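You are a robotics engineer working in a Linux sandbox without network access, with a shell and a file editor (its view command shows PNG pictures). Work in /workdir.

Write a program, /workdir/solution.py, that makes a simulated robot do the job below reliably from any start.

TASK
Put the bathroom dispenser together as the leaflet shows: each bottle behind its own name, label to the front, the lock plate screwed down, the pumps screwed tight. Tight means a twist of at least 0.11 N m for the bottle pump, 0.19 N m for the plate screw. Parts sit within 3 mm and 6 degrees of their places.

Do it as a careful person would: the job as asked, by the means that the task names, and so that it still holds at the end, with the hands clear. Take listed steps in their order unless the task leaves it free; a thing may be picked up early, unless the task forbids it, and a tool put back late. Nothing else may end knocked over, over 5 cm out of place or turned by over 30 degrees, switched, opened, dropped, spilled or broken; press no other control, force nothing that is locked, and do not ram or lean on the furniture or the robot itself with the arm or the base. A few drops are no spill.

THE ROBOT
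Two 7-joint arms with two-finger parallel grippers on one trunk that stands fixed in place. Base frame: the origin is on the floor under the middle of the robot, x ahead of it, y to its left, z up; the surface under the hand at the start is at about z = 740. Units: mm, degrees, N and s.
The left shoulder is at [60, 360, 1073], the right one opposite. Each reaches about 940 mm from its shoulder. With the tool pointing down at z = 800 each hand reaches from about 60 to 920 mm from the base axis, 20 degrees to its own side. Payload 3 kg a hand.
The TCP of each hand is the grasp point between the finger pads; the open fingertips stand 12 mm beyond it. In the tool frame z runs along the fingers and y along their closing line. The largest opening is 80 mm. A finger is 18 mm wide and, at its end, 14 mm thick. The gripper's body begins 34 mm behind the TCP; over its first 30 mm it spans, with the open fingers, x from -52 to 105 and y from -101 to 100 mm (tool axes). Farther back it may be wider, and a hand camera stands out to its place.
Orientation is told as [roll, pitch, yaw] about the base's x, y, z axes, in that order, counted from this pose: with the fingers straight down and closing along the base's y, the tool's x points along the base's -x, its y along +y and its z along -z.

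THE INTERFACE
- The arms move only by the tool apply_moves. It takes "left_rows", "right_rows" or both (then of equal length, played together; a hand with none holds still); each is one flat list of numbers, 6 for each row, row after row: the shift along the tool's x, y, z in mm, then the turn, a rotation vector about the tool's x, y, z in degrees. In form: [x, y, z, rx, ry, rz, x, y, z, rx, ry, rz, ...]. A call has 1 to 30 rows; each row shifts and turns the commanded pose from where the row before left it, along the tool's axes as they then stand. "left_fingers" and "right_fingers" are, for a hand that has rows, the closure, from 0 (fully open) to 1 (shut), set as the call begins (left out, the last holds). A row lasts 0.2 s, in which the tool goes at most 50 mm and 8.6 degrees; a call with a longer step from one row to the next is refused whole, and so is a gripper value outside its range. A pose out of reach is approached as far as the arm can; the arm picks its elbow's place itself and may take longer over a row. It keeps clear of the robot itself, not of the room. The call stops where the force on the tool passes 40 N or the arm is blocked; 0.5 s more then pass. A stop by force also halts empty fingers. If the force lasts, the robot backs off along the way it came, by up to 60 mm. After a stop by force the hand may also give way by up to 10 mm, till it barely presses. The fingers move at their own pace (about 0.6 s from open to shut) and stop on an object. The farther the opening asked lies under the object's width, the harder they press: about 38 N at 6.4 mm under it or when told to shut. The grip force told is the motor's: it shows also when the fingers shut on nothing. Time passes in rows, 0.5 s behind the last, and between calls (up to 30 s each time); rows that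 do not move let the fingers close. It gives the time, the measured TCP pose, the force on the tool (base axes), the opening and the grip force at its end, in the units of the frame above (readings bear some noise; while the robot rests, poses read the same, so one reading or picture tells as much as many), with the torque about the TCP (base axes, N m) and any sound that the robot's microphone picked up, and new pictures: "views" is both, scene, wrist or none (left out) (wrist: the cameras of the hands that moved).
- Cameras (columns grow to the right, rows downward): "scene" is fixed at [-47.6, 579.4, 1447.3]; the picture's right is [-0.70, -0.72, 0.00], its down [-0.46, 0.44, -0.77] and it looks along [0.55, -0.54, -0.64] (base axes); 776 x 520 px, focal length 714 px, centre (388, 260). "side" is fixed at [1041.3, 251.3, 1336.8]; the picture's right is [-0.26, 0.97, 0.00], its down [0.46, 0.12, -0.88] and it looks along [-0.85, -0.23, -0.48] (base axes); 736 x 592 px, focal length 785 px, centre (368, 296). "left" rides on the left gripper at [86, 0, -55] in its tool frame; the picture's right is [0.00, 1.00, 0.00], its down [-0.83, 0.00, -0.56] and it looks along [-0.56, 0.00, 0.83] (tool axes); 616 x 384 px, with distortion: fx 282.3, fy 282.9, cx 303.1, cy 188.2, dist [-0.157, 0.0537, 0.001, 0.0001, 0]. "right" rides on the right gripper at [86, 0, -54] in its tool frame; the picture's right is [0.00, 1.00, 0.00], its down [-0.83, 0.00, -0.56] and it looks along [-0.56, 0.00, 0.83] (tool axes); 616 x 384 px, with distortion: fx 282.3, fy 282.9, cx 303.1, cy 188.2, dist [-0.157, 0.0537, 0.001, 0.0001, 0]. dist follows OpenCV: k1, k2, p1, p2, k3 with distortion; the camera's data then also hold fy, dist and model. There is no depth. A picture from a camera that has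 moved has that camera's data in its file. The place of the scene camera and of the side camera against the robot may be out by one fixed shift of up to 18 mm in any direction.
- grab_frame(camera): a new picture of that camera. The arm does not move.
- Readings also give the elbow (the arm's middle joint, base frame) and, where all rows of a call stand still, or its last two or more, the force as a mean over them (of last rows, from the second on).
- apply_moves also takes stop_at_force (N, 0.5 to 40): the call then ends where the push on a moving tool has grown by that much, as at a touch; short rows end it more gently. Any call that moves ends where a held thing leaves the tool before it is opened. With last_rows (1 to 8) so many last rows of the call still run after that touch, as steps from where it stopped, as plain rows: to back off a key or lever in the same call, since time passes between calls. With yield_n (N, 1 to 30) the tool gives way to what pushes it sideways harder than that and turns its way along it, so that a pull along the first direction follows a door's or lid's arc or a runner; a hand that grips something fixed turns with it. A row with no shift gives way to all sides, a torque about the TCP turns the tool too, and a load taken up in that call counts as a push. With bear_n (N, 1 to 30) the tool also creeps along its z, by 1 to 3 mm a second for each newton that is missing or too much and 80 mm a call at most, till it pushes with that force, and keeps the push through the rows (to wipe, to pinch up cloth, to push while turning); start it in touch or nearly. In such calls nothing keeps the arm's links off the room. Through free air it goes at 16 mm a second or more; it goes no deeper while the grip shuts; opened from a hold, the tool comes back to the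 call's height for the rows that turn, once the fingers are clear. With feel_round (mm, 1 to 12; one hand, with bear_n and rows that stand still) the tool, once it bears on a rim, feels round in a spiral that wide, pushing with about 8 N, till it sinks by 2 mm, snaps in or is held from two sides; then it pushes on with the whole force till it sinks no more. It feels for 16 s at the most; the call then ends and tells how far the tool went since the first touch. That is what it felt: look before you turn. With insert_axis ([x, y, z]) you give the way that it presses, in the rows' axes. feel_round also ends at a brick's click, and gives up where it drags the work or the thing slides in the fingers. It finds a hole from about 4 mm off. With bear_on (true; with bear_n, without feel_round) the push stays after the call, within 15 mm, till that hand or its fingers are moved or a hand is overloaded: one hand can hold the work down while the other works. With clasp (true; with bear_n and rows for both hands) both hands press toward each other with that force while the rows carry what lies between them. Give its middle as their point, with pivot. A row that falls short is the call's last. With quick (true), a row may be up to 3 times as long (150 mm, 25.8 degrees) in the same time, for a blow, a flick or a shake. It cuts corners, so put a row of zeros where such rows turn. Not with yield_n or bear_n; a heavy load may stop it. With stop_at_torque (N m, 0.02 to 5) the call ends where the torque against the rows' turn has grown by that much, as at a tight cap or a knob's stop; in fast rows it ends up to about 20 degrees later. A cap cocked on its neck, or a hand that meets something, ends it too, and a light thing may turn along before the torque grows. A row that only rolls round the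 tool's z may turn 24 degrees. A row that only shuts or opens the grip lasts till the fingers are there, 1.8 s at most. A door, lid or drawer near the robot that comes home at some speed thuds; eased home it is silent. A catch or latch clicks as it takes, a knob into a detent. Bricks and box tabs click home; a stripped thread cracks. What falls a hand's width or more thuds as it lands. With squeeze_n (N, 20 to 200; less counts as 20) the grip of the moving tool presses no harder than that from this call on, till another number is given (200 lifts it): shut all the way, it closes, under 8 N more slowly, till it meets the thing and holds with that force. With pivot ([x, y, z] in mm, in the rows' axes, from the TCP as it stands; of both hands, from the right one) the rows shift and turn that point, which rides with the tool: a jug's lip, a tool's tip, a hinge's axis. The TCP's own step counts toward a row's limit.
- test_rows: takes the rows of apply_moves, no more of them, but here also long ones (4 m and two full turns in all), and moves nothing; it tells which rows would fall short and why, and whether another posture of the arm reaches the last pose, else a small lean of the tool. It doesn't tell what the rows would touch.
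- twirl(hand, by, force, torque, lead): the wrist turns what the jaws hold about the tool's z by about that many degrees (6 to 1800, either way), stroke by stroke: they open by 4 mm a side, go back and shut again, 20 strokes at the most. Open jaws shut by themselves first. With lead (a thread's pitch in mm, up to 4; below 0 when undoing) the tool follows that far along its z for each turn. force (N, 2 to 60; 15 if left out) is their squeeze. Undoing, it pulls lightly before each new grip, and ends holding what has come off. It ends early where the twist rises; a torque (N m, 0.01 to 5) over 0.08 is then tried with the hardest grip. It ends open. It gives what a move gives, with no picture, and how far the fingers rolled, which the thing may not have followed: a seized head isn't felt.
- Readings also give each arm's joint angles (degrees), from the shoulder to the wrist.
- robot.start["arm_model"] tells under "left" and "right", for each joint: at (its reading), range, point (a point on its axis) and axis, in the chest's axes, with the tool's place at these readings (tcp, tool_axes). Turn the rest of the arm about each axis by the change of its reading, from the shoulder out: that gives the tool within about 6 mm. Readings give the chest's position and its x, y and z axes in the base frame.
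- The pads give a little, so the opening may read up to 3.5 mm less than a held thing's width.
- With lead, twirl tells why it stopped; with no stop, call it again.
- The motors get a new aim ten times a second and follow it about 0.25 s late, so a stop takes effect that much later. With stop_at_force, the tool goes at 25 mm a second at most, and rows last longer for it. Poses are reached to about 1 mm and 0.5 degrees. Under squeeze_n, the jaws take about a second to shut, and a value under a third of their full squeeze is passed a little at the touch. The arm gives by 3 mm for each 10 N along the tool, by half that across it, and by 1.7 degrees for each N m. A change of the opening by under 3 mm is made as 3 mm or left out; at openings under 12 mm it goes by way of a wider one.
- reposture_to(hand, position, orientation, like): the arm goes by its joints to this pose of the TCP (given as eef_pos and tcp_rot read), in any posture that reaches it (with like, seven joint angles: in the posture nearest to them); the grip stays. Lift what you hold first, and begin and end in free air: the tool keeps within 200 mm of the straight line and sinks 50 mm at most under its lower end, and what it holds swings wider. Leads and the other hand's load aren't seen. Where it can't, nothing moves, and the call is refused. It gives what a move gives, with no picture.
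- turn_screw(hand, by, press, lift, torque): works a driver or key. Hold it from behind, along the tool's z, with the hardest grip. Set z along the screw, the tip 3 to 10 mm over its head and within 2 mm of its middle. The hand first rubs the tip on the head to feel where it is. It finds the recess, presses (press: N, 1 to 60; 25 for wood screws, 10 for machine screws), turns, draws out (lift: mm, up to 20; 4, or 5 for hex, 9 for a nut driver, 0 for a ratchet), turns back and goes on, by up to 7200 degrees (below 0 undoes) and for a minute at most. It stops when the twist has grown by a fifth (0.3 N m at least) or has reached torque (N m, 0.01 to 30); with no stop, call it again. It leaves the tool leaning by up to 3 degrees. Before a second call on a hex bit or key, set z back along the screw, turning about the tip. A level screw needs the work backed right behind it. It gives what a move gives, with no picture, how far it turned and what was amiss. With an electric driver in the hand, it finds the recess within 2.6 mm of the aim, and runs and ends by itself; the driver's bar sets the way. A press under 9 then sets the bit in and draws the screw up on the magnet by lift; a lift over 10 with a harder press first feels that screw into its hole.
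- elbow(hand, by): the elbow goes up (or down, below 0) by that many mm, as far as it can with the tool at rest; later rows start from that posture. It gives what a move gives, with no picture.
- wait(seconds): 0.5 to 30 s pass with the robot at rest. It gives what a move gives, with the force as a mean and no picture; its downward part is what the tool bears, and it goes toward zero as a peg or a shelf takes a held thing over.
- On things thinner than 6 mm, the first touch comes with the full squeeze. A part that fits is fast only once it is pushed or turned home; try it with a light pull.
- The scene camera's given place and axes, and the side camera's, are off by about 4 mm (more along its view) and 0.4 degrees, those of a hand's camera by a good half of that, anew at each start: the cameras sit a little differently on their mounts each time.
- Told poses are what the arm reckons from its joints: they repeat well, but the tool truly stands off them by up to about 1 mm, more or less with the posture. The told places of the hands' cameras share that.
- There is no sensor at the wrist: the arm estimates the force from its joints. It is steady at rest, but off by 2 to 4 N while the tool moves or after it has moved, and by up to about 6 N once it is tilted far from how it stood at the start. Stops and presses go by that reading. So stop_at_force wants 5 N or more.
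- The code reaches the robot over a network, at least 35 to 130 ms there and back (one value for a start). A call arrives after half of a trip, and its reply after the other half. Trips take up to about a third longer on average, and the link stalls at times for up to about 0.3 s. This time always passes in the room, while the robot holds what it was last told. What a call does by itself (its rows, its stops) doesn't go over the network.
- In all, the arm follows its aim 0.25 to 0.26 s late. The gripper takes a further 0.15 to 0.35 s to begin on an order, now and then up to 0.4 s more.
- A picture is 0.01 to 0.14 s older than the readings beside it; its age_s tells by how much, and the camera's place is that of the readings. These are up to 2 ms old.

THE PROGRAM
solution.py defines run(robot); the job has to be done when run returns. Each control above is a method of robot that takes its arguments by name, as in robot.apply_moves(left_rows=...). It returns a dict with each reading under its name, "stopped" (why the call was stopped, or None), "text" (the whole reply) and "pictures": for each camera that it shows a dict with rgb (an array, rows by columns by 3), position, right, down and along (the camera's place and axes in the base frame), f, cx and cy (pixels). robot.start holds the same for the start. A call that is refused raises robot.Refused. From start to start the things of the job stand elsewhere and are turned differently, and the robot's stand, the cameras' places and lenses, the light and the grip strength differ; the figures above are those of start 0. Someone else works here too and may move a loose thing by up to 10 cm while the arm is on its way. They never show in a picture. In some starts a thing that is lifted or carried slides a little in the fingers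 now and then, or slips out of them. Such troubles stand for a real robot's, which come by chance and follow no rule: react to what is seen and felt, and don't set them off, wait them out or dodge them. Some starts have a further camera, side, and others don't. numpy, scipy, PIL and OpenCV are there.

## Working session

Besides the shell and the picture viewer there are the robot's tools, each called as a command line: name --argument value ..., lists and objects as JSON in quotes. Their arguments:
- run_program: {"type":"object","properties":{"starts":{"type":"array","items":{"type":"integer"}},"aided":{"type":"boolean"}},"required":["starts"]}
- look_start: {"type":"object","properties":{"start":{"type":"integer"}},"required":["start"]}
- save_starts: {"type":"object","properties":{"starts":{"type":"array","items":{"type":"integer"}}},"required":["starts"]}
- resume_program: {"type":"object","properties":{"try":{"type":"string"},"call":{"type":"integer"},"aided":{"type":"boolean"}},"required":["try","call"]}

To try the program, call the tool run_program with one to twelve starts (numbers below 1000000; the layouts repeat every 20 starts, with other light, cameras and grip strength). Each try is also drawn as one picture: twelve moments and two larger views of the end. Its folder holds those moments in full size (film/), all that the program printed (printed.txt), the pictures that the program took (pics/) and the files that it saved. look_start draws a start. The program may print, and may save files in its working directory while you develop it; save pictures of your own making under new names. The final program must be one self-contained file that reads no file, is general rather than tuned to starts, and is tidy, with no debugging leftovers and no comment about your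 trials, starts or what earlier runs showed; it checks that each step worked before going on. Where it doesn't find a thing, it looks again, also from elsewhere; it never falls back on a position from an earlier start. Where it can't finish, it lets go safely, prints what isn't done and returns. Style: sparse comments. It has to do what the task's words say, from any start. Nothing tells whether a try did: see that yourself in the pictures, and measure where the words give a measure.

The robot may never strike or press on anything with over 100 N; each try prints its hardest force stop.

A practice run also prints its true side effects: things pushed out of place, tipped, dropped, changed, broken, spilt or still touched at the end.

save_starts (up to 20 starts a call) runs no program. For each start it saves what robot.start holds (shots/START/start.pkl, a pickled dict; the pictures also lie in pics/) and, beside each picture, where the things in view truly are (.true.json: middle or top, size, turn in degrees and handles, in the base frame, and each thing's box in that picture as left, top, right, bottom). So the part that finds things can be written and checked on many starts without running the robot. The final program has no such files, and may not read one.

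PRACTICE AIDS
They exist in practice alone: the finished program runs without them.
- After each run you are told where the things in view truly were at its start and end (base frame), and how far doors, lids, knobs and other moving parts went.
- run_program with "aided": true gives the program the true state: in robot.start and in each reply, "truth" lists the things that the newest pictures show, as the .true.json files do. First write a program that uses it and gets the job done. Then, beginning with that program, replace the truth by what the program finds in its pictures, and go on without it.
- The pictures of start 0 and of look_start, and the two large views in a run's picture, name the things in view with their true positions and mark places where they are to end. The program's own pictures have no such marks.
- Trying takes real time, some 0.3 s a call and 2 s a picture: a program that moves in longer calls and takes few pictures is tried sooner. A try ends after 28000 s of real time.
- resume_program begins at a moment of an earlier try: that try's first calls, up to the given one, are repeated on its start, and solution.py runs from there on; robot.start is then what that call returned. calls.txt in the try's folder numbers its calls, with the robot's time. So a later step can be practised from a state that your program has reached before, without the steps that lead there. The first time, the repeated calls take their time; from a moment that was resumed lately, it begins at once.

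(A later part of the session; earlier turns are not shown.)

```bash
cd /workdir; cat dev/src/f_finder.py; cat dev/src/dbg.py
```

```text
# ---------------------------------------------------------------- finding things

class Finder:
    """Knows the parts of the job, and finds them with the hands' cameras."""

    def __init__(self, link):
        self.scene = scene = Scene()
        self.hands = self.right, self.left = Hand(link, "right", scene), Hand(link, "left", scene)
        self.left.other, self.right.other = self.right, self.left
        self.board = scene.board
        self.holder, self.plate = scene.add(HOLDER, "holder"), scene.add(PLATE, "lock plate")
        self.driver = scene.add(DRIVER, "screwdriver")
        self.bottles = [scene.add(model, f"{name} bottle") for name, model in BOTTLES.items()]
        self.screws = [scene.add(SCREW, "screw") for _ in POSTS]
        self.pumps = [scene.add(PUMP, "pump") for _ in POCKETS]
        self.pocket, self.labelled = {}, set()

    def survey(self):
        for hand in self.hands:
            hand.park()
        self.find_board()
        for hand, zones in ((self.right, [(-220, self.pumps)]),
                            (self.left, [(230, self.bottles), (70, [self.driver, *self.screws])])):
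            self.calibrate(hand)
            views = []
            for y, things in zones:
                centre = self.board.at(0, y, 0)
                views += self.scan(hand, centre)
                for thing in things:
                    thing.pose = upright(centre)
                    self.spot(thing, views, centre, (160, 190))
            for bottle in self.bottles:
                if bottle.found and not bottle.lies and self.scene.refit(bottle, views) > GOOD_MATCH:
                    self.judge_label(bottle, views)
        self.read_tags()

    def overview(self, hand, at):
        hand.other.park()
        hand.reach(hand.viewpoint(at, 470, 0, 22))
        return hand.view()

    def find_board(self):
        for hand, y in ((self.right, -80), (self.left, 120), (self.right, -250), (self.left, -40)):
            centre = vec(480, y, self.scene.floor)
            views = [self.overview(hand, centre)]
            if self.spot(self.board, views, centre, (220, 260)):
                self.scene.fixtures.found = self.scene.leaflet.found = True
                if all(self.spot(thing, views, self.board.p, (150, 340)) for thing in (self.holder, self.plate)):
                    return
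        raise Trouble("the board with the holder and the plate was not found")

    def calibrate(self, hand):
        """Corrects the camera's mount from views of the plate from opposite sides."""
        for _ in range(3):
            views = [self.overview(hand, self.plate.p)]
            if self.scene.refit(self.plate, views) < GOOD_MATCH / 2:
                self.spot(self.plate, views, self.board.p, (150, 340))
            for yaw in (0, -170 * hand.side):
                hand.reach(hand.viewpoint(self.plate.at(20, 0, 10), 240, yaw))
                views.append(hand.view())
            height = self.plate.p[2]
            if fit(self.plate, views, self.scene.resting(), FLAT + vec(0, 0, 5, 0, 0, 0), LEVEL,
                   (8, 6, 4, 3, 2, 2, 2), hand.lens) > GOOD_MATCH:
                rise = (self.plate.p[2] - height) * (1 if hand is self.right else 0.5)
                self.plate.pose = at_height(self.plate.p, height), self.plate.R
                self.scene.floor += rise
                for thing in (self.board, *self.scene.things):
                    if not thing.carrier:
                        thing.pose = thing.p + Z * rise, thing.R
                for thing in (self.board, self.holder):
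                    self.scene.refit(thing, views)
                return
            hand.lens.error = np.zeros(6)
        raise Trouble(f"the {hand.name} camera did not show the plate clearly")

    def read_tags(self):
        """Gives each bottle the pocket whose name tag has its colour."""
        tags = {y: carry(self.holder.pose, NAME_TAG + (-0.5, y, 0)) for y in POCKETS}
        hand = self.looker(self.holder.p)
        views = [hand.look_at(np.vstack(list(tags.values())), self.holder, facing=-self.holder.R[:, 0])]
        share = {(bottle, y): share_of(bottle.model.solids[0].colour, tags[y], views).mean()
                 for bottle in self.bottles for y in POCKETS}
        order = max(itertools.permutations(POCKETS), key=lambda ys: sum(share[pair] for pair in zip(self.bottles, ys)))
        self.pocket = dict(zip(self.bottles, order))

    def looker(self, point):
        """The hand that is to look at a point. The other one makes room."""
        hand = min(self.hands, key=lambda h: norm(point - h.shoulder) + 250 * bool(h.load) + 0.2 * norm(point - h.aim[0]))
        hand.other.park()
        return hand

    def scan(self, hand, centre):
        area = centre + lattice(np.linspace(-120, 120, 5), np.linspace(-100, 100, 5), 15)
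        views = []
        for _ in range(3):
            views.append(hand.look_at(area, unlike=views, distances=(280, 330)))
        return views

    def seats(self, thing):
        """The places made for a thing."""
        if thing in self.pumps:
            seats = [self.board.seat(*at, STAND_HEIGHT + PUMP_STANDING) for at in STANDS]
            return seats + [bottle.seat(0, 0, BOTTLE_HEIGHT + PUMP_LOOSE) for bottle in self.bottles
                            if bottle.carrier is self.holder]
        if thing in self.screws:
            seats = [self.board.seat(*at, BLOCK_HEIGHT + SCREW_HEAD) for at in SCREW_HOLES]
            return seats + [self.plate.seat(0, y, PLATE_THICKNESS + SCREW_LOOSE) for y in POSTS if self.plate.carrier is self.holder]
        if thing in self.bottles:
            return [self.holder.seat(0, y, POCKET_FLOOR) for y in POCKETS]
        return [self.holder.seat(0, 0, POST_HEIGHT)] if thing is self.plate else []

    def is_free(self, place, thing):
        """Whether no other thing of this kind is at the place."""
        return not any(other.model is thing.model and norm(other.p - place.p) < 9 for other in self.scene.resting(thing))

    def can_rest(self, thing, others):
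        """Whether a loose thing's pose is borne by something, and not inside anything."""
        above = self.scene.over_ground(thing.corners)
        borne = above < 5 or Obstacles(others).clearance(thing.model, thing.pose) < 5
        return borne and above > -14 and not any(other.contains(thing.marks, 3) for other in others)

    def spot(self, thing, views, centre, half=(160, 140), tumbled=False):
        """Searches the views for a thing: in its seats, on the board, perhaps askew. Returns whether it shows."""
        best = GOOD_MATCH, thing.carrier, thing.local
        thing.found = False
        self.labelled.discard(thing)
        others = [other for other in self.scene.resting() if not other.rides_on(thing)]
        look = partial(search, thing.model, views=views, centre=at_height(centre, self.scene.floor), half=half, others=others)

        def guesses():
            seats = [seat for seat in self.seats(thing) if np.all(np.abs(seat.p - centre)[:2] < half)]
            yield [(seat.carrier, seat.pose) for seat in seats if self.is_free(seat, thing)], False
            for rank in zip(*look(thing.model.stances)):
                yield [(None, pose) for _, pose in rank], False
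            if tumbled and thing.model not in (HOLDER, SCREW):
                ranked = sorted(itertools.chain(*look(thing.model.tumbles, fineness=30)), key=lambda entry: -entry[0])
                yield [(None, pose) for _, pose in ranked[:24]], True

        for poses, askew in guesses():
            for thing.carrier, pose in poses:
                thing.pose = pose
                if askew:
                    match = fit(thing, views, others, ASKEW, reaches=WIDE) - 0.1
                else:
                    match = self.scene.refit(thing, views)
                match -= 0.2 * thing.suspect
                if match > best[0] and self.is_free(thing, thing) and (
                        norm(thing.p - pose[0]) < 12 if thing.carrier else self.can_rest(thing, others)):
                    best = match, thing.carrier, thing.local
            if best[0] > SURE_MATCH:
                break
        thing.match, thing.carrier, thing.local = best
        thing.found = thing.match > GOOD_MATCH
        return thing.found

    def confirm(self, thing, hand=None):
        """Looks at a thing where it should be. Returns whether it is there."""
        hand, views = hand or self.looker(thing.p), []
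        for _ in range(2):
            views.append(hand.look_at(thing.marks, thing, views))
            if self.scene.shows(thing, views[-1:]) and thing.match > GOOD_MATCH + 0.2 * thing.suspect:
                return True
        return False

    def find(self, thing):
        if thing.held or thing.found and self.confirm(thing):
            return
        thing.found = False
        zones = sorted((self.board.at(0, y, 0) for y in (-220, 0, 220)), key=lambda zone: norm(zone - thing.p))
        for centre in [at_height(thing.middle, self.scene.floor), *zones]:
            if self.spot(thing, self.scan(self.looker(centre), centre), centre, tumbled=True) and self.confirm(thing):
                return
        thing.found = False
        raise Trouble(f"the {thing.name} was not found")

    def read_nozzle(self, pump):
        """Looks down on a standing pump. Returns how far it is turned from where it was thought to point."""
        hand, views = self.looker(pump.p), []
        for _ in range(2):
            views.append(hand.look_at(ring(pump.at(0, 0, 25), 28), pump, views, distances=(180,), pitches=(12, 5)))
        if not self.scene.shows(pump, views):
            raise Trouble("the pump is not where it was")
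        nozzles = [Thing(NOZZLE, (pump.p, spin(Z * yaw))) for yaw in range(0, 360, 4)]
        for nozzle in nozzles:
            fit(nozzle, views, (), vec(0, 0, 0, 0, 0, 2), reaches=(2, 2))
        before, pump.pose = pump.yaw, max(nozzles, key=lambda nozzle: nozzle.match).pose
        return wrap(pump.yaw - before)

    def faces(self, bottle, views):
        """For each side of a bottle that the views show, how much print it bears."""
        found = {}
        for yaw, view in itertools.product(SIDES, views):
            pose = compose(bottle.pose, upright((0, 0, 0), yaw))
            points = carry(pose, LABEL)
            few = points[::4, ::4].reshape(-1, 3)
            facing = unit(few.mean(0) - view.eye[0]) @ pose[1][:, 0]
            if facing > 0.3 and view.sees(few, self.scene.resting(), bottle).mean() > 0.9:
                found[yaw] = max(found.get(yaw, 0), lettering(view, points))
        return found

    def judge_label(self, bottle, views):
        """Turns a bottle's frame so that the label is on its -x side, if the views tell. Returns the unseen sides."""
        faces = self.faces(bottle, views)
        unseen = [yaw for yaw in SIDES if yaw not in faces]
        printed = max(faces.values(), default=0) > PRINTED
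        if printed or len(unseen) <= 1:
            yaw = max(faces, key=faces.get) if printed or not unseen else unseen[0]
            bottle.pose = compose(bottle.pose, upright((0, 0, 0), yaw))
            self.labelled.add(bottle)
        return unseen

    def look_at_side(self, bottle, yaw):
        pose = compose(bottle.pose, upright((0, 0, 0), yaw))
        points = carry(pose, LABEL[::6, ::6].reshape(-1, 3))
        return self.looker(bottle.p).look_at(points, bottle, facing=-pose[1][:, 0])

    def read_label(self, bottle):
        views, unseen = [], SIDES
        for yaw in sorted(SIDES, key=lambda yaw: abs(wrap(bottle.yaw + yaw - 180))):
            if bottle not in self.labelled and yaw in unseen:
                views.append(self.look_at_side(bottle, yaw))
                unseen = self.judge_label(bottle, views)
        if bottle not in self.labelled:
            bottle.pose = compose(bottle.pose, upright((0, 0, 0), unseen[0]))
            self.labelled.add(bottle)


import pickle, builtins, time as _time, os, traceback
np.set_printoptions(suppress=True, precision=1, linewidth=220)
_print = builtins.print
DBG = dict(link=None, truth={}, n=0, job=None, quiet=0)
def log(*a):
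    with open("log.txt", "a") as f: _print("%4.0f" % DBG["t"] if "t" in DBG else "", *a, file=f)
def print(*a):
    log("PRINT", *a); _print(*a)
_call = Link.call
def _logged(self, control, **a):
    DBG["link"] = self; DBG["calls"] = DBG.get("calls", 0) + 1
    r = _call(self, control, **a); DBG["t"] = r["time"]
    for l in r["text"].split("\n"):
        if l and not l.startswith(("time", "left_", "right_", "chest", "left joints", "right joints", "stops so far")) and "picture" not in l: log("   >>", l[:130])
    if r.get("pictures") and r.get("truth"): DBG["truth"] = r["truth"]
    return r
Link.call = _logged
TNAME = {"board": "board", "holder": "holder", "lock plate": "lock plate", "screwdriver": "driver", "screw": "plate screw", "pump": "pump"}
def vs_truth(t):
    key = TNAME.get(t.name, t.name.split()[0])
    c = t.middle if t.name != "board" else t.p
    T = [q for q in DBG["truth"] if key in q["name"]]
    if not T: return ""
    q = min(T, key=lambda q: norm(vec(*q["centre"]) - c)); e = c - q["centre"]
    if t.name == "board": e[2] = 0
    return "| err %5.1f %5.1f %5.1f tyaw %d tilt %d" % (*e, wrap(q["yaw"] + 90), q["tilt"])
def tilt_of(t): return np.degrees(np.arccos(np.clip(t.R[2, 2], -1, 1)))
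_fit = fit
def fit(thing, views, *a, **k):
    p0, R0 = thing.pose
    m = _fit(thing, views, *a, **k)
    key = (id(thing), getattr(views[0], "n", 0)); prev = DBG.get("lastfit", (None, 0)); DBG["lastfit"] = key, max(m, prev[1]) if prev[0] == key else m
    if not thing.name or prev[0] == key and m <= prev[1] + 0.01: return m
    log("  fit %-10s m%.2f v%s" % (thing.name[:10], m, ",".join(str(getattr(v, "n", "?")) for v in views)), thing.p, "yaw %.1f tilt %.1f" % (heading(thing.R[:, 2]) if thing.lies else thing.yaw, tilt_of(thing)), "d", thing.p - p0, "%.1f" % norm(rotvec_of(thing.R @ R0.T)), "HELD" if thing.held else "", vs_truth(thing))
    with open("fits.pkl", "ab") as f: pickle.dump(dict(views=[v.n for v in views], name=thing.name, before=(p0, R0), after=thing.pose, match=m, held=thing.carrier.name if thing.held else None, error=views[0].lens.error, t=DBG.get("t"),
        others=[(o.name, o.pose) for o in DBG["job"].scene.resting(thing)], truth=DBG["truth"]), f)
    return m
_fit_area = fit_area
def fit_area(thing, views, others):
    p0, R0 = thing.pose; m = _fit_area(thing, views, others)
    if m > 0.3 or thing.found: log("  area %-10s m%.2f v%s" % (thing.name[:10], m, ",".join(str(v.n) for v in views)), thing.p, "yaw %.0f tilt %.0f" % (heading(thing.R[:, 2]), tilt_of(thing)), vs_truth(thing))
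    with open("fits.pkl", "ab") as f: pickle.dump(dict(views=[v.n for v in views], name=thing.name, before=(p0, R0), after=thing.pose, match=m, held=None, error=views[0].lens.error, t=DBG.get("t"),
        others=[(o.name, o.pose) for o in others], truth=DBG["truth"]), f)
    return m
_view = Hand.view
def _v(self):
    v = _view(self); DBG["n"] += 1; v.n = DBG["n"]; pic = dict(self.link.now["pictures"][self.name])
    cv2.imwrite("v%03d.png" % v.n, pic.pop("rgb")[:, :, ::-1])
    pickle.dump(dict(pic=pic, arm=self.name, tool=self.pose, width=self.width, mount=self.lens.mount, wood=self.lens.wood, error=self.lens.error, truth=self.link.now.get("truth"), other=(self.other.pose, self.other.width),
        loads=[(h.load.name, h.load.pose) for h in (self, self.other) if h.load]), open("v%03d.pkl" % v.n, "wb"))
    log(" view", v.n, self.name, self.pose[0], self.read("tcp_rot"), "q", np.round(self.read("joint angles")).astype(int), "elb", np.round(self.read("elbow")).astype(int))
    return v
Hand.view = _v
def st(arm, tag=""):
    log(tag, arm.name[0], arm.pose[0], arm.read("tcp_rot"), "F", arm.read("wrist_force"), "Tz", arm.read("torque")[2], "w", arm.width)
def traced(cls, *names, state=False):
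    for name in names:
        def wrap_(f, name=name):
            def g(self, *a, **k):
                if not state: log("#", name, *[getattr(x, "name", "") for x in a], "call", DBG.get("calls"))
                r = f(self, *a, **k)
                if state: st(self, "  %s -> %s" % (name, np.round(r, 1) if isinstance(r, float) else r))
                return r
            return g
        if hasattr(cls, name): setattr(cls, name, wrap_(getattr(cls, name)))
_init = Finder.__init__
def _i(self, link):
    DBG["job"] = self; _init(self, link)
Finder.__init__ = _i
_faces = Finder.faces
def _f(self, b, views):
    r = _faces(self, b, views); log("  faces", b.name, "yaw %.0f" % b.yaw, {k: round(v, 2) for k, v in r.items()}, vs_truth(b)); return r
Finder.faces = _f
traced(Finder, "survey", "calibrate", "find", "spot", "read_label", "read_tags")
traced(Hand, "pick", "hover", "withdraw")
traced(Hand, "close_on", "lower", state=True)
traced(Arm, "sink", "settle", state=True)
traced(Mover, "hand_over", "set_down", "fetch", "shift", "drag", "stand_up", "put_aside")
traced(Job, "seat_bottle", "lay_plate", "take_plate", "take_driver", "return_driver", "start_screw", "tighten_screw", "set_pump", "tighten_pump")
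def describe(thing, g):
    p, R = grip_on(thing, g); s = "yaw %.0f" % swing_twist(R)[1]
    if g.rough: s += " z%.0f lean%.0f open%.0f" % (g.pose[0][2], np.degrees(np.arcsin(-g.pose[1][2, 2])), g.opening)
    if g.start: s += " skew%.0f off%.0f" % (norm(rotvec_of(g.start[1] @ g.pose[1].T)), norm(g.start[0] - g.pose[0]))
    return s
_plan = Mover.plan
def _p(self, thing, *a, **k):
    t0 = _time.process_time(); r = _plan(self, thing, *a, **k)
    if len(a) > 1 or k: return r
    log("  plan", thing.name, r and ("%.2f" % r.cost, r.hand.name, describe(thing, r.grasp)), "%.1fs" % (_time.process_time() - t0)); return r
Mover.plan = _p

import io, base64
def _shared():
    d = {k: v for k, v in globals().items() if isinstance(v, (type, Model)) and getattr(v, "__module__", None) == Job.__module__ or isinstance(v, Model)}
    d.update({"B" + k: v for k, v in BOTTLES.items()}); return d
def checkpoint(job, name):
    log("=====", name, "call", DBG.get("calls"))
    ids = {id(v): k for k, v in _shared().items()}; link = job.left.link; ids[id(link.robot)] = "robot"; ids[id(link.now)] = "now"
    class P(pickle.Pickler):
        def persistent_id(self, o): return ids.get(id(o))
    with open("state%03d.pkl" % DBG.get("calls", 0), "wb") as f: P(f).dump((job, DBG["n"], DBG.get("calls", 0)))
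def restore(robot, blob):
    d = dict(_shared(), robot=robot, now=robot.start)
    class U(pickle.Unpickler):
        def persistent_load(self, k): return d[k]
    job, DBG["n"], DBG["calls"] = U(io.BytesIO(base64.b64decode(blob))).load(); DBG["job"] = job
    for t in job.scene.things: t.__dict__.setdefault("phantoms", [])
    for h in job.hands: h.__dict__.setdefault("misses", [])
    return job
STATE = None
def make_job(robot):
    return restore(robot, STATE) if STATE else Job(Link(robot))

# fault injection: DROPS = [(name, nth pick, travel mm)]
DROPS = []
_picks = Counter()
_close_on = Hand.close_on
def _co(self, thing, grasp):
    _close_on(self, thing, grasp)
    kind = thing.name.split()[-1]; _picks[kind] += 1
    DBG["drop" + self.name] = next((d for k, n, d in DROPS if k == kind and n == _picks[kind]), None)
Hand.close_on = _co
_play = Arm.play
def _pl(self, rows, opening=None, **options):
    left = DBG.get("drop" + self.name)
    if left is None or not self.load or options: return _play(self, rows, opening, **options)
    run = np.cumsum([norm(r[:3]) for r in rows])
    if run[-1] < left:
        DBG["drop" + self.name] = left - run[-1]; return _play(self, rows, opening, **options)
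    k = int(np.searchsorted(run, left)); DBG["drop" + self.name] = None
    if k > 1: _play(self, rows[:k - 1], opening)
    log("INJECT drop", self.load.name, self.load.middle)
    _play(self, (rows[max(k - 1, 0):] + [STILL] * 4)[:4], min(80, self.width + 14))
    _play(self, [STILL] * 4); _play(self, [STILL], 0); self.aim, self.aim_known = self.pose, False
    return "the held thing left the tool (injected)"
Arm.play = _pl
```

```bash
cd /workdir; cat dev/src/c_shapes.py
```

```text
# ---------------------------------------------------------------- shapes

class Solid:
    """A convex piece of a thing. Its tone tells whether it is lighter (1) or darker (-1) than what is round it."""

    def __init__(self, corners, colour=None, tone=0, outlined=True):
        self.corners, self.colour, self.tone, self.outlined = np.array(corners, float), colour, tone, outlined
        planes = np.unique(ConvexHull(self.corners).equations.round(4), axis=0)
        self.normals, self.offsets = planes[:, :3], planes[:, 3]

    def distance(self, points):
        return (points @ self.normals.T + self.offsets).max(-1)

    def crossed(self, origin, points, far=1.0, grow=0.0):
        """Whether the rays from the origin to the points (times `far`) pass through it."""
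        height = self.normals @ origin + self.offsets - grow
        slope = (points - origin) @ self.normals.T
        t = -height / np.where(np.abs(slope) < 1e-9, 1e-9, slope)
        enter, leave = np.where(slope < -1e-9, t, -np.inf).max(1), np.where(slope > -1e-9, t, np.inf).min(1)
        return np.maximum(enter, 0) < np.minimum(leave, far)

    def surface(self, spacing):
        low, high = self.corners.min(0), self.corners.max(0)
        points = lattice(*[np.linspace(a, b, int((b - a) / spacing) + 2) for a, b in zip(low, high)])
        points = points[np.abs(self.distance(points)) < 0.6 * spacing]
        heights = points @ self.normals.T + self.offsets
        points = points - heights.max(1)[:, None] * self.normals[heights.argmax(1)]
        return np.vstack([self.corners, points[self.distance(points) < 0.5]])


def block(xs, ys, zs, *look, **options):
    return Solid(lattice(xs, ys, zs), *look, **options)


def rod(profile, *look, at=(0, 0), **options):
    """A solid of revolution along z from (z, radius) pairs."""
    return Solid(np.vstack([ring((*at, z), r) for z, r in profile]), *look, **options)


# How a thing can rest: its tilt, the height of its origin, the yaws that look different.
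Stance = namedtuple("Stance", "tilt height yaws")
# The tool's pose in the thing's frame, the opening on the way there, the width then held. A rough grasp only serves to
# shift a thing. Where the shutting fingers drag the thing into line, `start` is the tool's pose before that.
Grasp = namedtuple("Grasp", "pose opening width cost rough start", defaults=[0.0, False, None])
# Grasps across a fallen thing, at a station on its axis and drawn back from it. A lean above zero is toward its top.
Side = namedtuple("Side", "station opening width leans back", defaults=[(0,), 0.0])
# How far a thing may be off its expected pose: three shifts, three turns.
FLAT = vec(20, 20, 0, 0, 0, 20)
ROUND = vec(20, 20, 0, 0, 0, 0)
ASKEW = vec(20, 20, 8, 8, 8, 20)
FIRM = vec(0.7, 0.2, 0.3, 0.1, 0.3, 0.3)
SLID = vec(3, 0.2, 3, 0.2, 4, 0.3)
IN_OTHER_HAND = vec(4, 3, 4, 0.5, 4, 0.5)


class Model:
    """Solids, rims (closed lines with the tone inside them) and spots (colour, weight, points).

    `doubles` are poses, in its own frame, in which it looks much the same.
    """

    def __init__(self, solids, rims=(), spots=(), stances=(), grasps=(), sides=(), squeeze=40, spacing=6.0,
                 standing=FLAT, in_hand=(SLID,), rolls=(0,), doubles=()):
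        self.solids, self.rims, self.spots, self.stances = solids, rims, spots, stances
        self.grasps, self.sides, self.squeeze, self.spacing = grasps, sides, squeeze, spacing
        self.standing, self.in_hand, self.rolls, self.doubles = standing, in_hand, rolls, doubles
        self.corners = np.vstack([solid.corners for solid in solids])
        self.middle = (self.corners.min(0) + self.corners.max(0)) / 2

    @cached_property
    def tumbles(self):
        """The stances in which it can come down on other things, or beside the board."""
        tilt, _, yaws = self.stances[-1]
        along = np.eye(3)[np.ptp(self.corners @ tilt.T, axis=0).argmax()]
        stances = []
        for pitch, roll in itertools.product((0, 9, -9, 19, -19, 30, -30, 42, -42, 56, -56, 75, -75), self.rolls):
            R = spin(np.cross(along, Z) * pitch) @ spin(along * roll) @ tilt
            lowest = -(self.corners @ R[2]).min() - BOARD_THICKNESS
            heights = np.arange(lowest, 165 - self.middle @ R[2], 10 + 4 * bool(pitch))
            stances += [Stance(R, height, range(yaws.start, yaws.stop, max(yaws.step, 5))) for height in heights]
        return stances

    @cached_property
    def cloud(self):
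        return np.vstack([solid.surface(self.spacing) for solid in self.solids])


class Thing:
    """A model at a pose. The pose is kept in the frame of the hand or thing that carries it, if any."""

    def __init__(self, model, pose, name="", found=True, carrier=None):
        self.model, self.local, self.name, self.found, self.carrier = model, pose, name, found, carrier
        self.match, self.doubted, self.phantoms = 0.0, None, []

    @property
    def pose(self):
        return compose(self.carrier.pose, self.local) if self.carrier else self.local

    @pose.setter
    def pose(self, pose):
        self.local = compose(inverse(self.carrier.pose), pose) if self.carrier else pose

    def pass_to(self, carrier):
        pose, self.carrier = self.pose, carrier
        self.pose = pose

    @property
    def held(self):
        return isinstance(self.carrier, Arm)

    @property
    def crosswise(self):
        return self.held and self.carrier.grasp.rough

    def rides_on(self, other):
        return isinstance(self.carrier, Thing) and (self.carrier is other or self.carrier.rides_on(other))

    @property
    def p(self):
        return self.pose[0]

    @property
    def R(self):
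        return self.pose[1]

    @property
    def yaw(self):
        return heading(self.R[:, 0])

    @property
    def lies(self):
        return abs(self.R[2, 2]) < 0.7

    @property
    def fallen(self):
        """Whether it has to be stood up before it can be used."""
        return self.crosswise if self.held else self.R[2, 2] < 0.9

    @property
    def tipped(self):
        """Whether it rests on its side, and is to be gripped across."""
        return bool(self.fallen and self.model.sides)

    @property
    def middle(self):
        return carry(self.pose, self.model.middle)

    @property
    def corners(self):
        return carry(self.pose, self.model.corners)

    @property
    def marks(self):
        """A few points all over it."""
        cloud = self.model.cloud
        return carry(self.pose, cloud[np.linspace(0, len(cloud) - 1, 40).astype(int)])

    @property
    def suspect(self):
        """Whether it is at a place where a closer look has missed it before."""
        return any(norm(self.middle - phantom) < 8 for phantom in self.phantoms)

    @property
    def doubles(self):
        poses = [] if self.carrier else [compose(self.pose, double) for double in self.model.doubles]
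        return [pose for pose in poses if self.lies or pose[1][2, 2] > 0]

    def at(self, *local):
        return carry(self.pose, vec(*local))

    def seat(self, *local, yaw=0.0):
        """A place on it, which moves with it."""
        return Thing(None, upright(local, yaw), carrier=self)

    def contains(self, points, depth):
        local = carry(inverse(self.pose), points)
        return any(solid.distance(local).min() < -depth for solid in self.model.solids)

    def hides(self, origin, points, grow=0.0):
        back = inverse(self.pose)
        origin, points = carry(back, origin), carry(back, points)
        return np.any([solid.crossed(origin, points, grow=grow) for solid in self.model.solids], axis=0)


def rectangle(half_x, half_y, z):
    return vec((1, 1, 0), (-1, 1, 0), (-1, -1, 0), (1, -1, 0)) * (half_x, half_y, 0) + Z * z


def border(half_x, half_y, z, n=(5, 12)):
    return np.vstack([lattice(np.linspace(-half_x, half_x, n[0]), (-half_y, half_y), z),
                      lattice((-half_x, half_x), np.linspace(-half_y, half_y, n[1]), z)])


def from_above(points, yaws, opening, width):
    """Grasps in the order of their points and yaws, the earlier ones preferred."""
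    return [Grasp((vec(*p), pointing(yaw)), opening, width, i + 0.3 * (j // 2))
            for i, p in enumerate(points) for j, yaw in enumerate(yaws)]


FINGERTIP = 12.0
FINGER_ENDS = lattice((-9.5, 9.5), (-25, 25), FINGERTIP)
PALM = Solid(np.vstack([lattice((-19, 19), (-102, 102), (-110, -39)), lattice((-18, 18), (-97, 97), -34),
                        ring((0, 0, -97), 32, 8)]))
HAND_BODY = [block((-53, -19), (-16, 16), (-81, -45)), block((75, 108), (-13, 13), (-83, -47)),
             Solid(np.vstack([lattice(20, (-8, 8), (-102, -86)), lattice(80, (-8, 8), (-78, -62))])),
             rod([(-300, 62), (-150, 62), (-108, 46)]), block((-25, 25), (-88, 0), (-155, -108))]


@lru_cache(None)
def gripper(opening, whole=True):
    solids, inner = [], opening / 2
    for side in (1, -1):
        solids.append(block((-9.5, 9.5), (side * inner, side * (inner + 14.5)), (-8, FINGERTIP)))
        solids.append(Solid(np.vstack([lattice((-10, 10), (side * inner, side * (inner + 15)), -4),
                                       lattice((-11, 11), (side * (inner + 6), side * (inner + 29)), -34)])))
    return Model(solids + [PALM] + HAND_BODY * whole, spacing=10.0)


STEEL, SHINY = 2, 3
LEVEL = np.eye(3)
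TABLE_HEIGHT, BOARD_THICKNESS = 740.0, 10.0
BOARD_HALF = vec(140, 340)
STANDS = ((-70, -205), (-30, -295), (60, -225))
STAND_HEIGHT = 110.0
SCREW_HOLES = ((-100, 85), (-100, 145))
BLOCK_HEIGHT = 16.0
REST_HEIGHT = 12.0
POCKETS = (70.0, 0.0, -70.0)
POCKET_FLOOR, POCKET_RIM = 12.0, 38.0
POSTS = (122.0, -122.0)
POST_HEIGHT = 122.0
PLATE_THICKNESS = 5.0
BOTTLE_HEIGHT = 134.0
LENGTHWISE = [upright((0, y, 0)) for y in range(-98, 99, 14) if y]

FIXTURES = Model(
    [rod([(0, 12), (STAND_HEIGHT, 12)], "grey", at=at) for at in STANDS]
    + [block((-112, -88), (73, 157), (0, BLOCK_HEIGHT), "wood")]
    + [block((-45, 5), (y - 5, y + 5), (0, REST_HEIGHT), "wood", outlined=False) for y in (-90, 90)], spacing=4.0)

BOARD = Model(
    FIXTURES.solids + [block((-140, 140), (-340, 340), (-BOARD_THICKNESS, 0), "board")],
    spots=[("wood", 1.0, border(132, 332, 0)), ("wood", -1.0, border(152, 352, 0))],
    stances=[Stance(LEVEL, 0, range(-32, 33, 4))])

LEAFLET = Model([Solid(np.vstack([lattice((152, 162), (-300, 300), -10), lattice((280, 290), (-300, 300), 260)]))],
                spacing=14.0)

HOLDER = Model(
    [block((-42, 42), (-136.3, 136.3), (4, 10.5), "dark", -1)]
    + [block((-30, 30), (y - 30, y + 30), (10.5, POCKET_RIM), "dark", -1, outlined=False) for y in POCKETS]
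    + [rod([(10.5, 8), (POST_HEIGHT, 8)], "grey", at=(0, y), outlined=False) for y in POSTS],
    rims=[(ring((0, y, POST_HEIGHT), 8.2), 1) for y in POSTS],
    spots=[("dark", 1.0, border(36, 130, 11)), ("dark", -1.0, border(50, 144, 4))],
    stances=[Stance(LEVEL, 0, range(-90, 90, 3))], doubles=LENGTHWISE)
POST_TOP = Model([rod([(-2, 8), (0, 8)], outlined=False)], rims=[(ring((0, 0, 0), 8.2), 1), (ring((0, 0, 0), 2.7, 12), -1)])
NAME_TAG = lattice(-30, np.arange(-22, 23, 2), (16, 19, 22, 25))

PLATE = Model(
    [block((-22, 22), (-134, 134), (0, PLATE_THICKNESS), "light", outlined=False)],
    rims=[(rectangle(22, 134, PLATE_THICKNESS), SHINY)]
    + [(ring((0, y, PLATE_THICKNESS), 13), -1) for y in POCKETS]
    + [(ring((0, y, PLATE_THICKNESS), 2.75, 12), -1) for y in POSTS],
    spots=[("light", 0.9, border(18, 130, 6)), ("grey", 0.1, border(18, 130, 6)), ("light", -0.6, border(28, 140, 6)),
           ("light", -0.4, np.vstack([ring((0, y, 6), 7, 4) for y in POCKETS]))],
    stances=[Stance(LEVEL, height, range(-90, 90, 3)) for height in (REST_HEIGHT, 0)],
    grasps=from_above([(0, 0, 10), (0, 0, 12.7)], (90, -90), 60, 44)
    + [Grasp((vec(0, y, z), spin(X * lean) @ pointing(yaw)), 60, 44, abs(y) / 50 + abs(lean) / 20, True)
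       for y in (0, 35, -35, 70, -70, 105, -105) for z, lean in ((8, 0), (12.7, 0), (8, 35), (8, -35)) for yaw in (90, -90)]
    + [Grasp((vec(-19 * np.sin(np.radians(roll)), y, 2.5), spin(Y * -roll) @ pointing(yaw)), 24, 5, 2 + abs(y) / 50, True)
       for y in (35, -35, 105, -105) for roll in (90, -90) for yaw in (90, -90)],
    in_hand=(FIRM, SLID), rolls=(0, 25, -25, 55, -55, 90), doubles=LENGTHWISE)
HOLE = Model([rod([(-1, 5), (0, 5)], outlined=False)], rims=[(ring((0, 0, 0), 2.9, 16), -1)])


SIDES = (0, 90, 180, 270)


def bottle_model(colour):
    walls = [lattice((-a, a), (-b, b), (2.5, 107)) for a, b in ((24.8, 23), (23, 24.8))]
    body = np.vstack(walls + [rectangle(23, 23, z) for z in (0, 109)])
    return Model(
        [Solid(body, colour), rod([(109, 12.3), (BOTTLE_HEIGHT, 12.3)], colour)],
        rims=[(ring((0, 0, BOTTLE_HEIGHT), 8.9), -1)],
        spots=[(colour, 0.6, border(20, 20, 102, (3, 3))), (colour, 0.4, border(20, 20, 24, (3, 3))),
               (colour, -0.4, border(32, 32, 102, (4, 4))), (colour, -0.4, border(32, 32, 24, (4, 4)))],
        stances=[Stance(LEVEL, 0, range(0, 90, 6)), Stance(spin(Y * 90), 25, range(0, 360, 6))],
        grasps=from_above([(0, 0, 104)], (90, -90, 0, 180), 66, 50)
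        + [Grasp((Z * z, pointing(yaw, lean)), 66, 50, 1 + abs(lean) / 15)
           for yaw in SIDES for z, lean in ((104, 15), (104, -15), (101, 30), (101, -30))]
        + [Grasp((Z * 124, pointing(yaw, lean)), 44, 24.6, 1 + abs(lean) / 15, True)
           for yaw in range(0, 360, 45) for lean in (0, 20, -20)],
        rolls=(0, 30, -30), doubles=[(Z * 109, spin(X * 180))],
        sides=[Side(95, 66, 50, (45, 35, 55), 10), Side(60, 66, 50, (0, 25, -25), 14), Side(25, 66, 50, (0, -25), 14)])


BOTTLES = {name: bottle_model(colour)
           for name, colour in (("shampoo", "orange"), ("shower gel", "green"), ("lotion", "light"))}
MOUTH = Model([rod([(-2, 12.3), (0, 12.3)], outlined=False)], rims=[(ring((0, 0, 0), 8.9), -1)])
LABEL = lattice(-25, np.arange(-17, 18), np.arange(43, 86)).reshape(35, 43, 3)

# A pump's origin is where its collar is gripped, and its nozzle points along -x.
PUMP_STANDING, PUMP_LOOSE, PUMP_TIGHT = 3.0, 9.5, 3.0
PUMP_TUBE = 108.0
PUMP_PITCH, PUMP_TURNS = 3.0, 2
NOZZLE = Model([block((-29.5, -10), (-3.5, 3.5), (21, 28))])
PUMP = Model(
    [rod([(17, 10.5), (27.7, 10.5), (29, 9)], "dark", -1), rod([(3, 5), (17, 5)], "grey", outlined=False),
     rod([(-16, 16.5), (2, 16.5), (3, 15.3)], "dark", -1), rod([(-36, 7.25), (-16, 7.25)], "light", 1),
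     rod([(-PUMP_TUBE, 2.75), (-36, 2.75)], "light", 1), block((-29.5, 0), (-3.5, 3.5), (21, 28), "dark", -1)],
    spots=[("dark", 0.4, lattice((-12, 0, 12), 0, (-12, -2))), ("grey", 0.3, lattice((-6, 6), 0, (20, 26))),
           ("dark", 0.2, lattice((-19, -22, -25, -28), 0, 24.5)), ("grey", 0.6, lattice(0, 0, np.arange(-104, -20, 8))),
           ("grey", -0.4, lattice((-9, 9), 0, np.arange(-104, -40, 16))), ("dark", -0.5, lattice((-24, 24), 0, (-12, -2)))],
    stances=[Stance(spin(Y * 90) @ spin(Z * roll), 16.5, range(0, 360, 3)) for roll in (115, -115)],
    grasps=from_above([(0, 0, 0)], (0, 180, 20, 200, -20, 160), 50, 33)
    + [Grasp((0 * Z, spin(Y * lean) @ pointing(yaw)), 50, 33, lean / 8) for lean in (15, 25) for yaw in (0, 180)],
    sides=[Side(-5, 50, 33, (45, 35, 55, 0), 3)],
    squeeze=30, spacing=4.0, standing=ROUND, in_hand=(FIRM, SLID), rolls=(0, 115, 230))

# A screw's origin is the top of its head.
SCREW_LENGTH, SCREW_HEAD, SCREW_LOOSE = 16.0, 4.0, 9.0
SCREW_PITCH = 0.8
SCREW = Model(
    [rod([(-SCREW_HEAD, 4.5), (-0.6, 4.5), (0, 4)], "steel"),
     rod([(-SCREW_LENGTH, 1.6), (1 - SCREW_LENGTH, 2.3), (-SCREW_HEAD, 2.3)], "steel", STEEL)],
    rims=[(ring((0, 0, 0), 4.3), STEEL)],
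    spots=[("steel", 0.5, lattice(0, (-3, 0, 3), -2)), ("steel", 0.5, lattice(0, 0, (-6, -10, -14))),
           ("wood", 1.0, lattice(0, (-7, 7), (-10, -14))),
           ("wood", 1.0, vec((0, 0, 6), (0, 9, -2), (0, -9, -2), (0, 0, -22)))],
    stances=[Stance(tilt, level + height, yaws) for level in (0, BLOCK_HEIGHT)
             for tilt, height, yaws in ((LEVEL, SCREW_LENGTH, (0, 90)), (spin(Y * 78), 5.2, range(0, 360, 12)))],
    grasps=from_above([(0, 0, 8.7)], [yaw + half for yaw in range(0, 180, 30) for half in (0, 180)], 20, 9),
    sides=[Side(3.5, 20, 9, back=7)], squeeze=30, spacing=2.0, standing=ROUND,
    in_hand=(vec(2, 0.2, 0.3, 0, 0, 0), SLID))

# The driver's origin is the end of its handle, which is a little flatter along x.
DRIVER_TIP = vec(0, 0, 204)
DRIVER = Model(
    [Solid(rod(profile).corners * (0.94, 1, 1), *look) for profile, *look in (
        ([(0, 9), (4, 14.3), (11, 16.5), (17.5, 16.7)], "yellow"), ([(17.5, 16.7), (48, 16.5), (78, 13)], "dark", -1),
        ([(78, 13), (96, 13.5), (102, 10.5), (105.5, 7.5)], "yellow"))]
    + [rod([(105.5, 2.7), (197.5, 2.7), (DRIVER_TIP[2], 0.3)], "grey")],
    spots=[("yellow", 0.4, lattice(0, (-8, 0, 8), (6, 13))), ("yellow", 0.4, lattice(0, (-6, 0, 6), (86, 98))),
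           ("dark", 0.4, lattice(0, (-8, 8), (32, 50, 68))), ("grey", 0.3, lattice(0, 0, np.arange(115, 200, 12))),
           ("dark", -0.3, lattice(0, (-24, 24), (32, 50, 68)))],
    stances=[Stance(spin(Y * 92.8), 16.8, range(0, 360, 3))],
    grasps=[Grasp((Z * 26, spin(Z * roll)), 56, 30) for roll in (90, 270)],
    sides=[Side(92, 50, 27, (0, 20, -20), 1)], squeeze=60, spacing=4.0)
BIT = Model([rod([(-40, 2.7), (-10.5, 2.7)], tone=-1), rod([(-10.5, 2.7), (-6.5, 2.7), (-0.5, 0.3)], tone=-1)])
```

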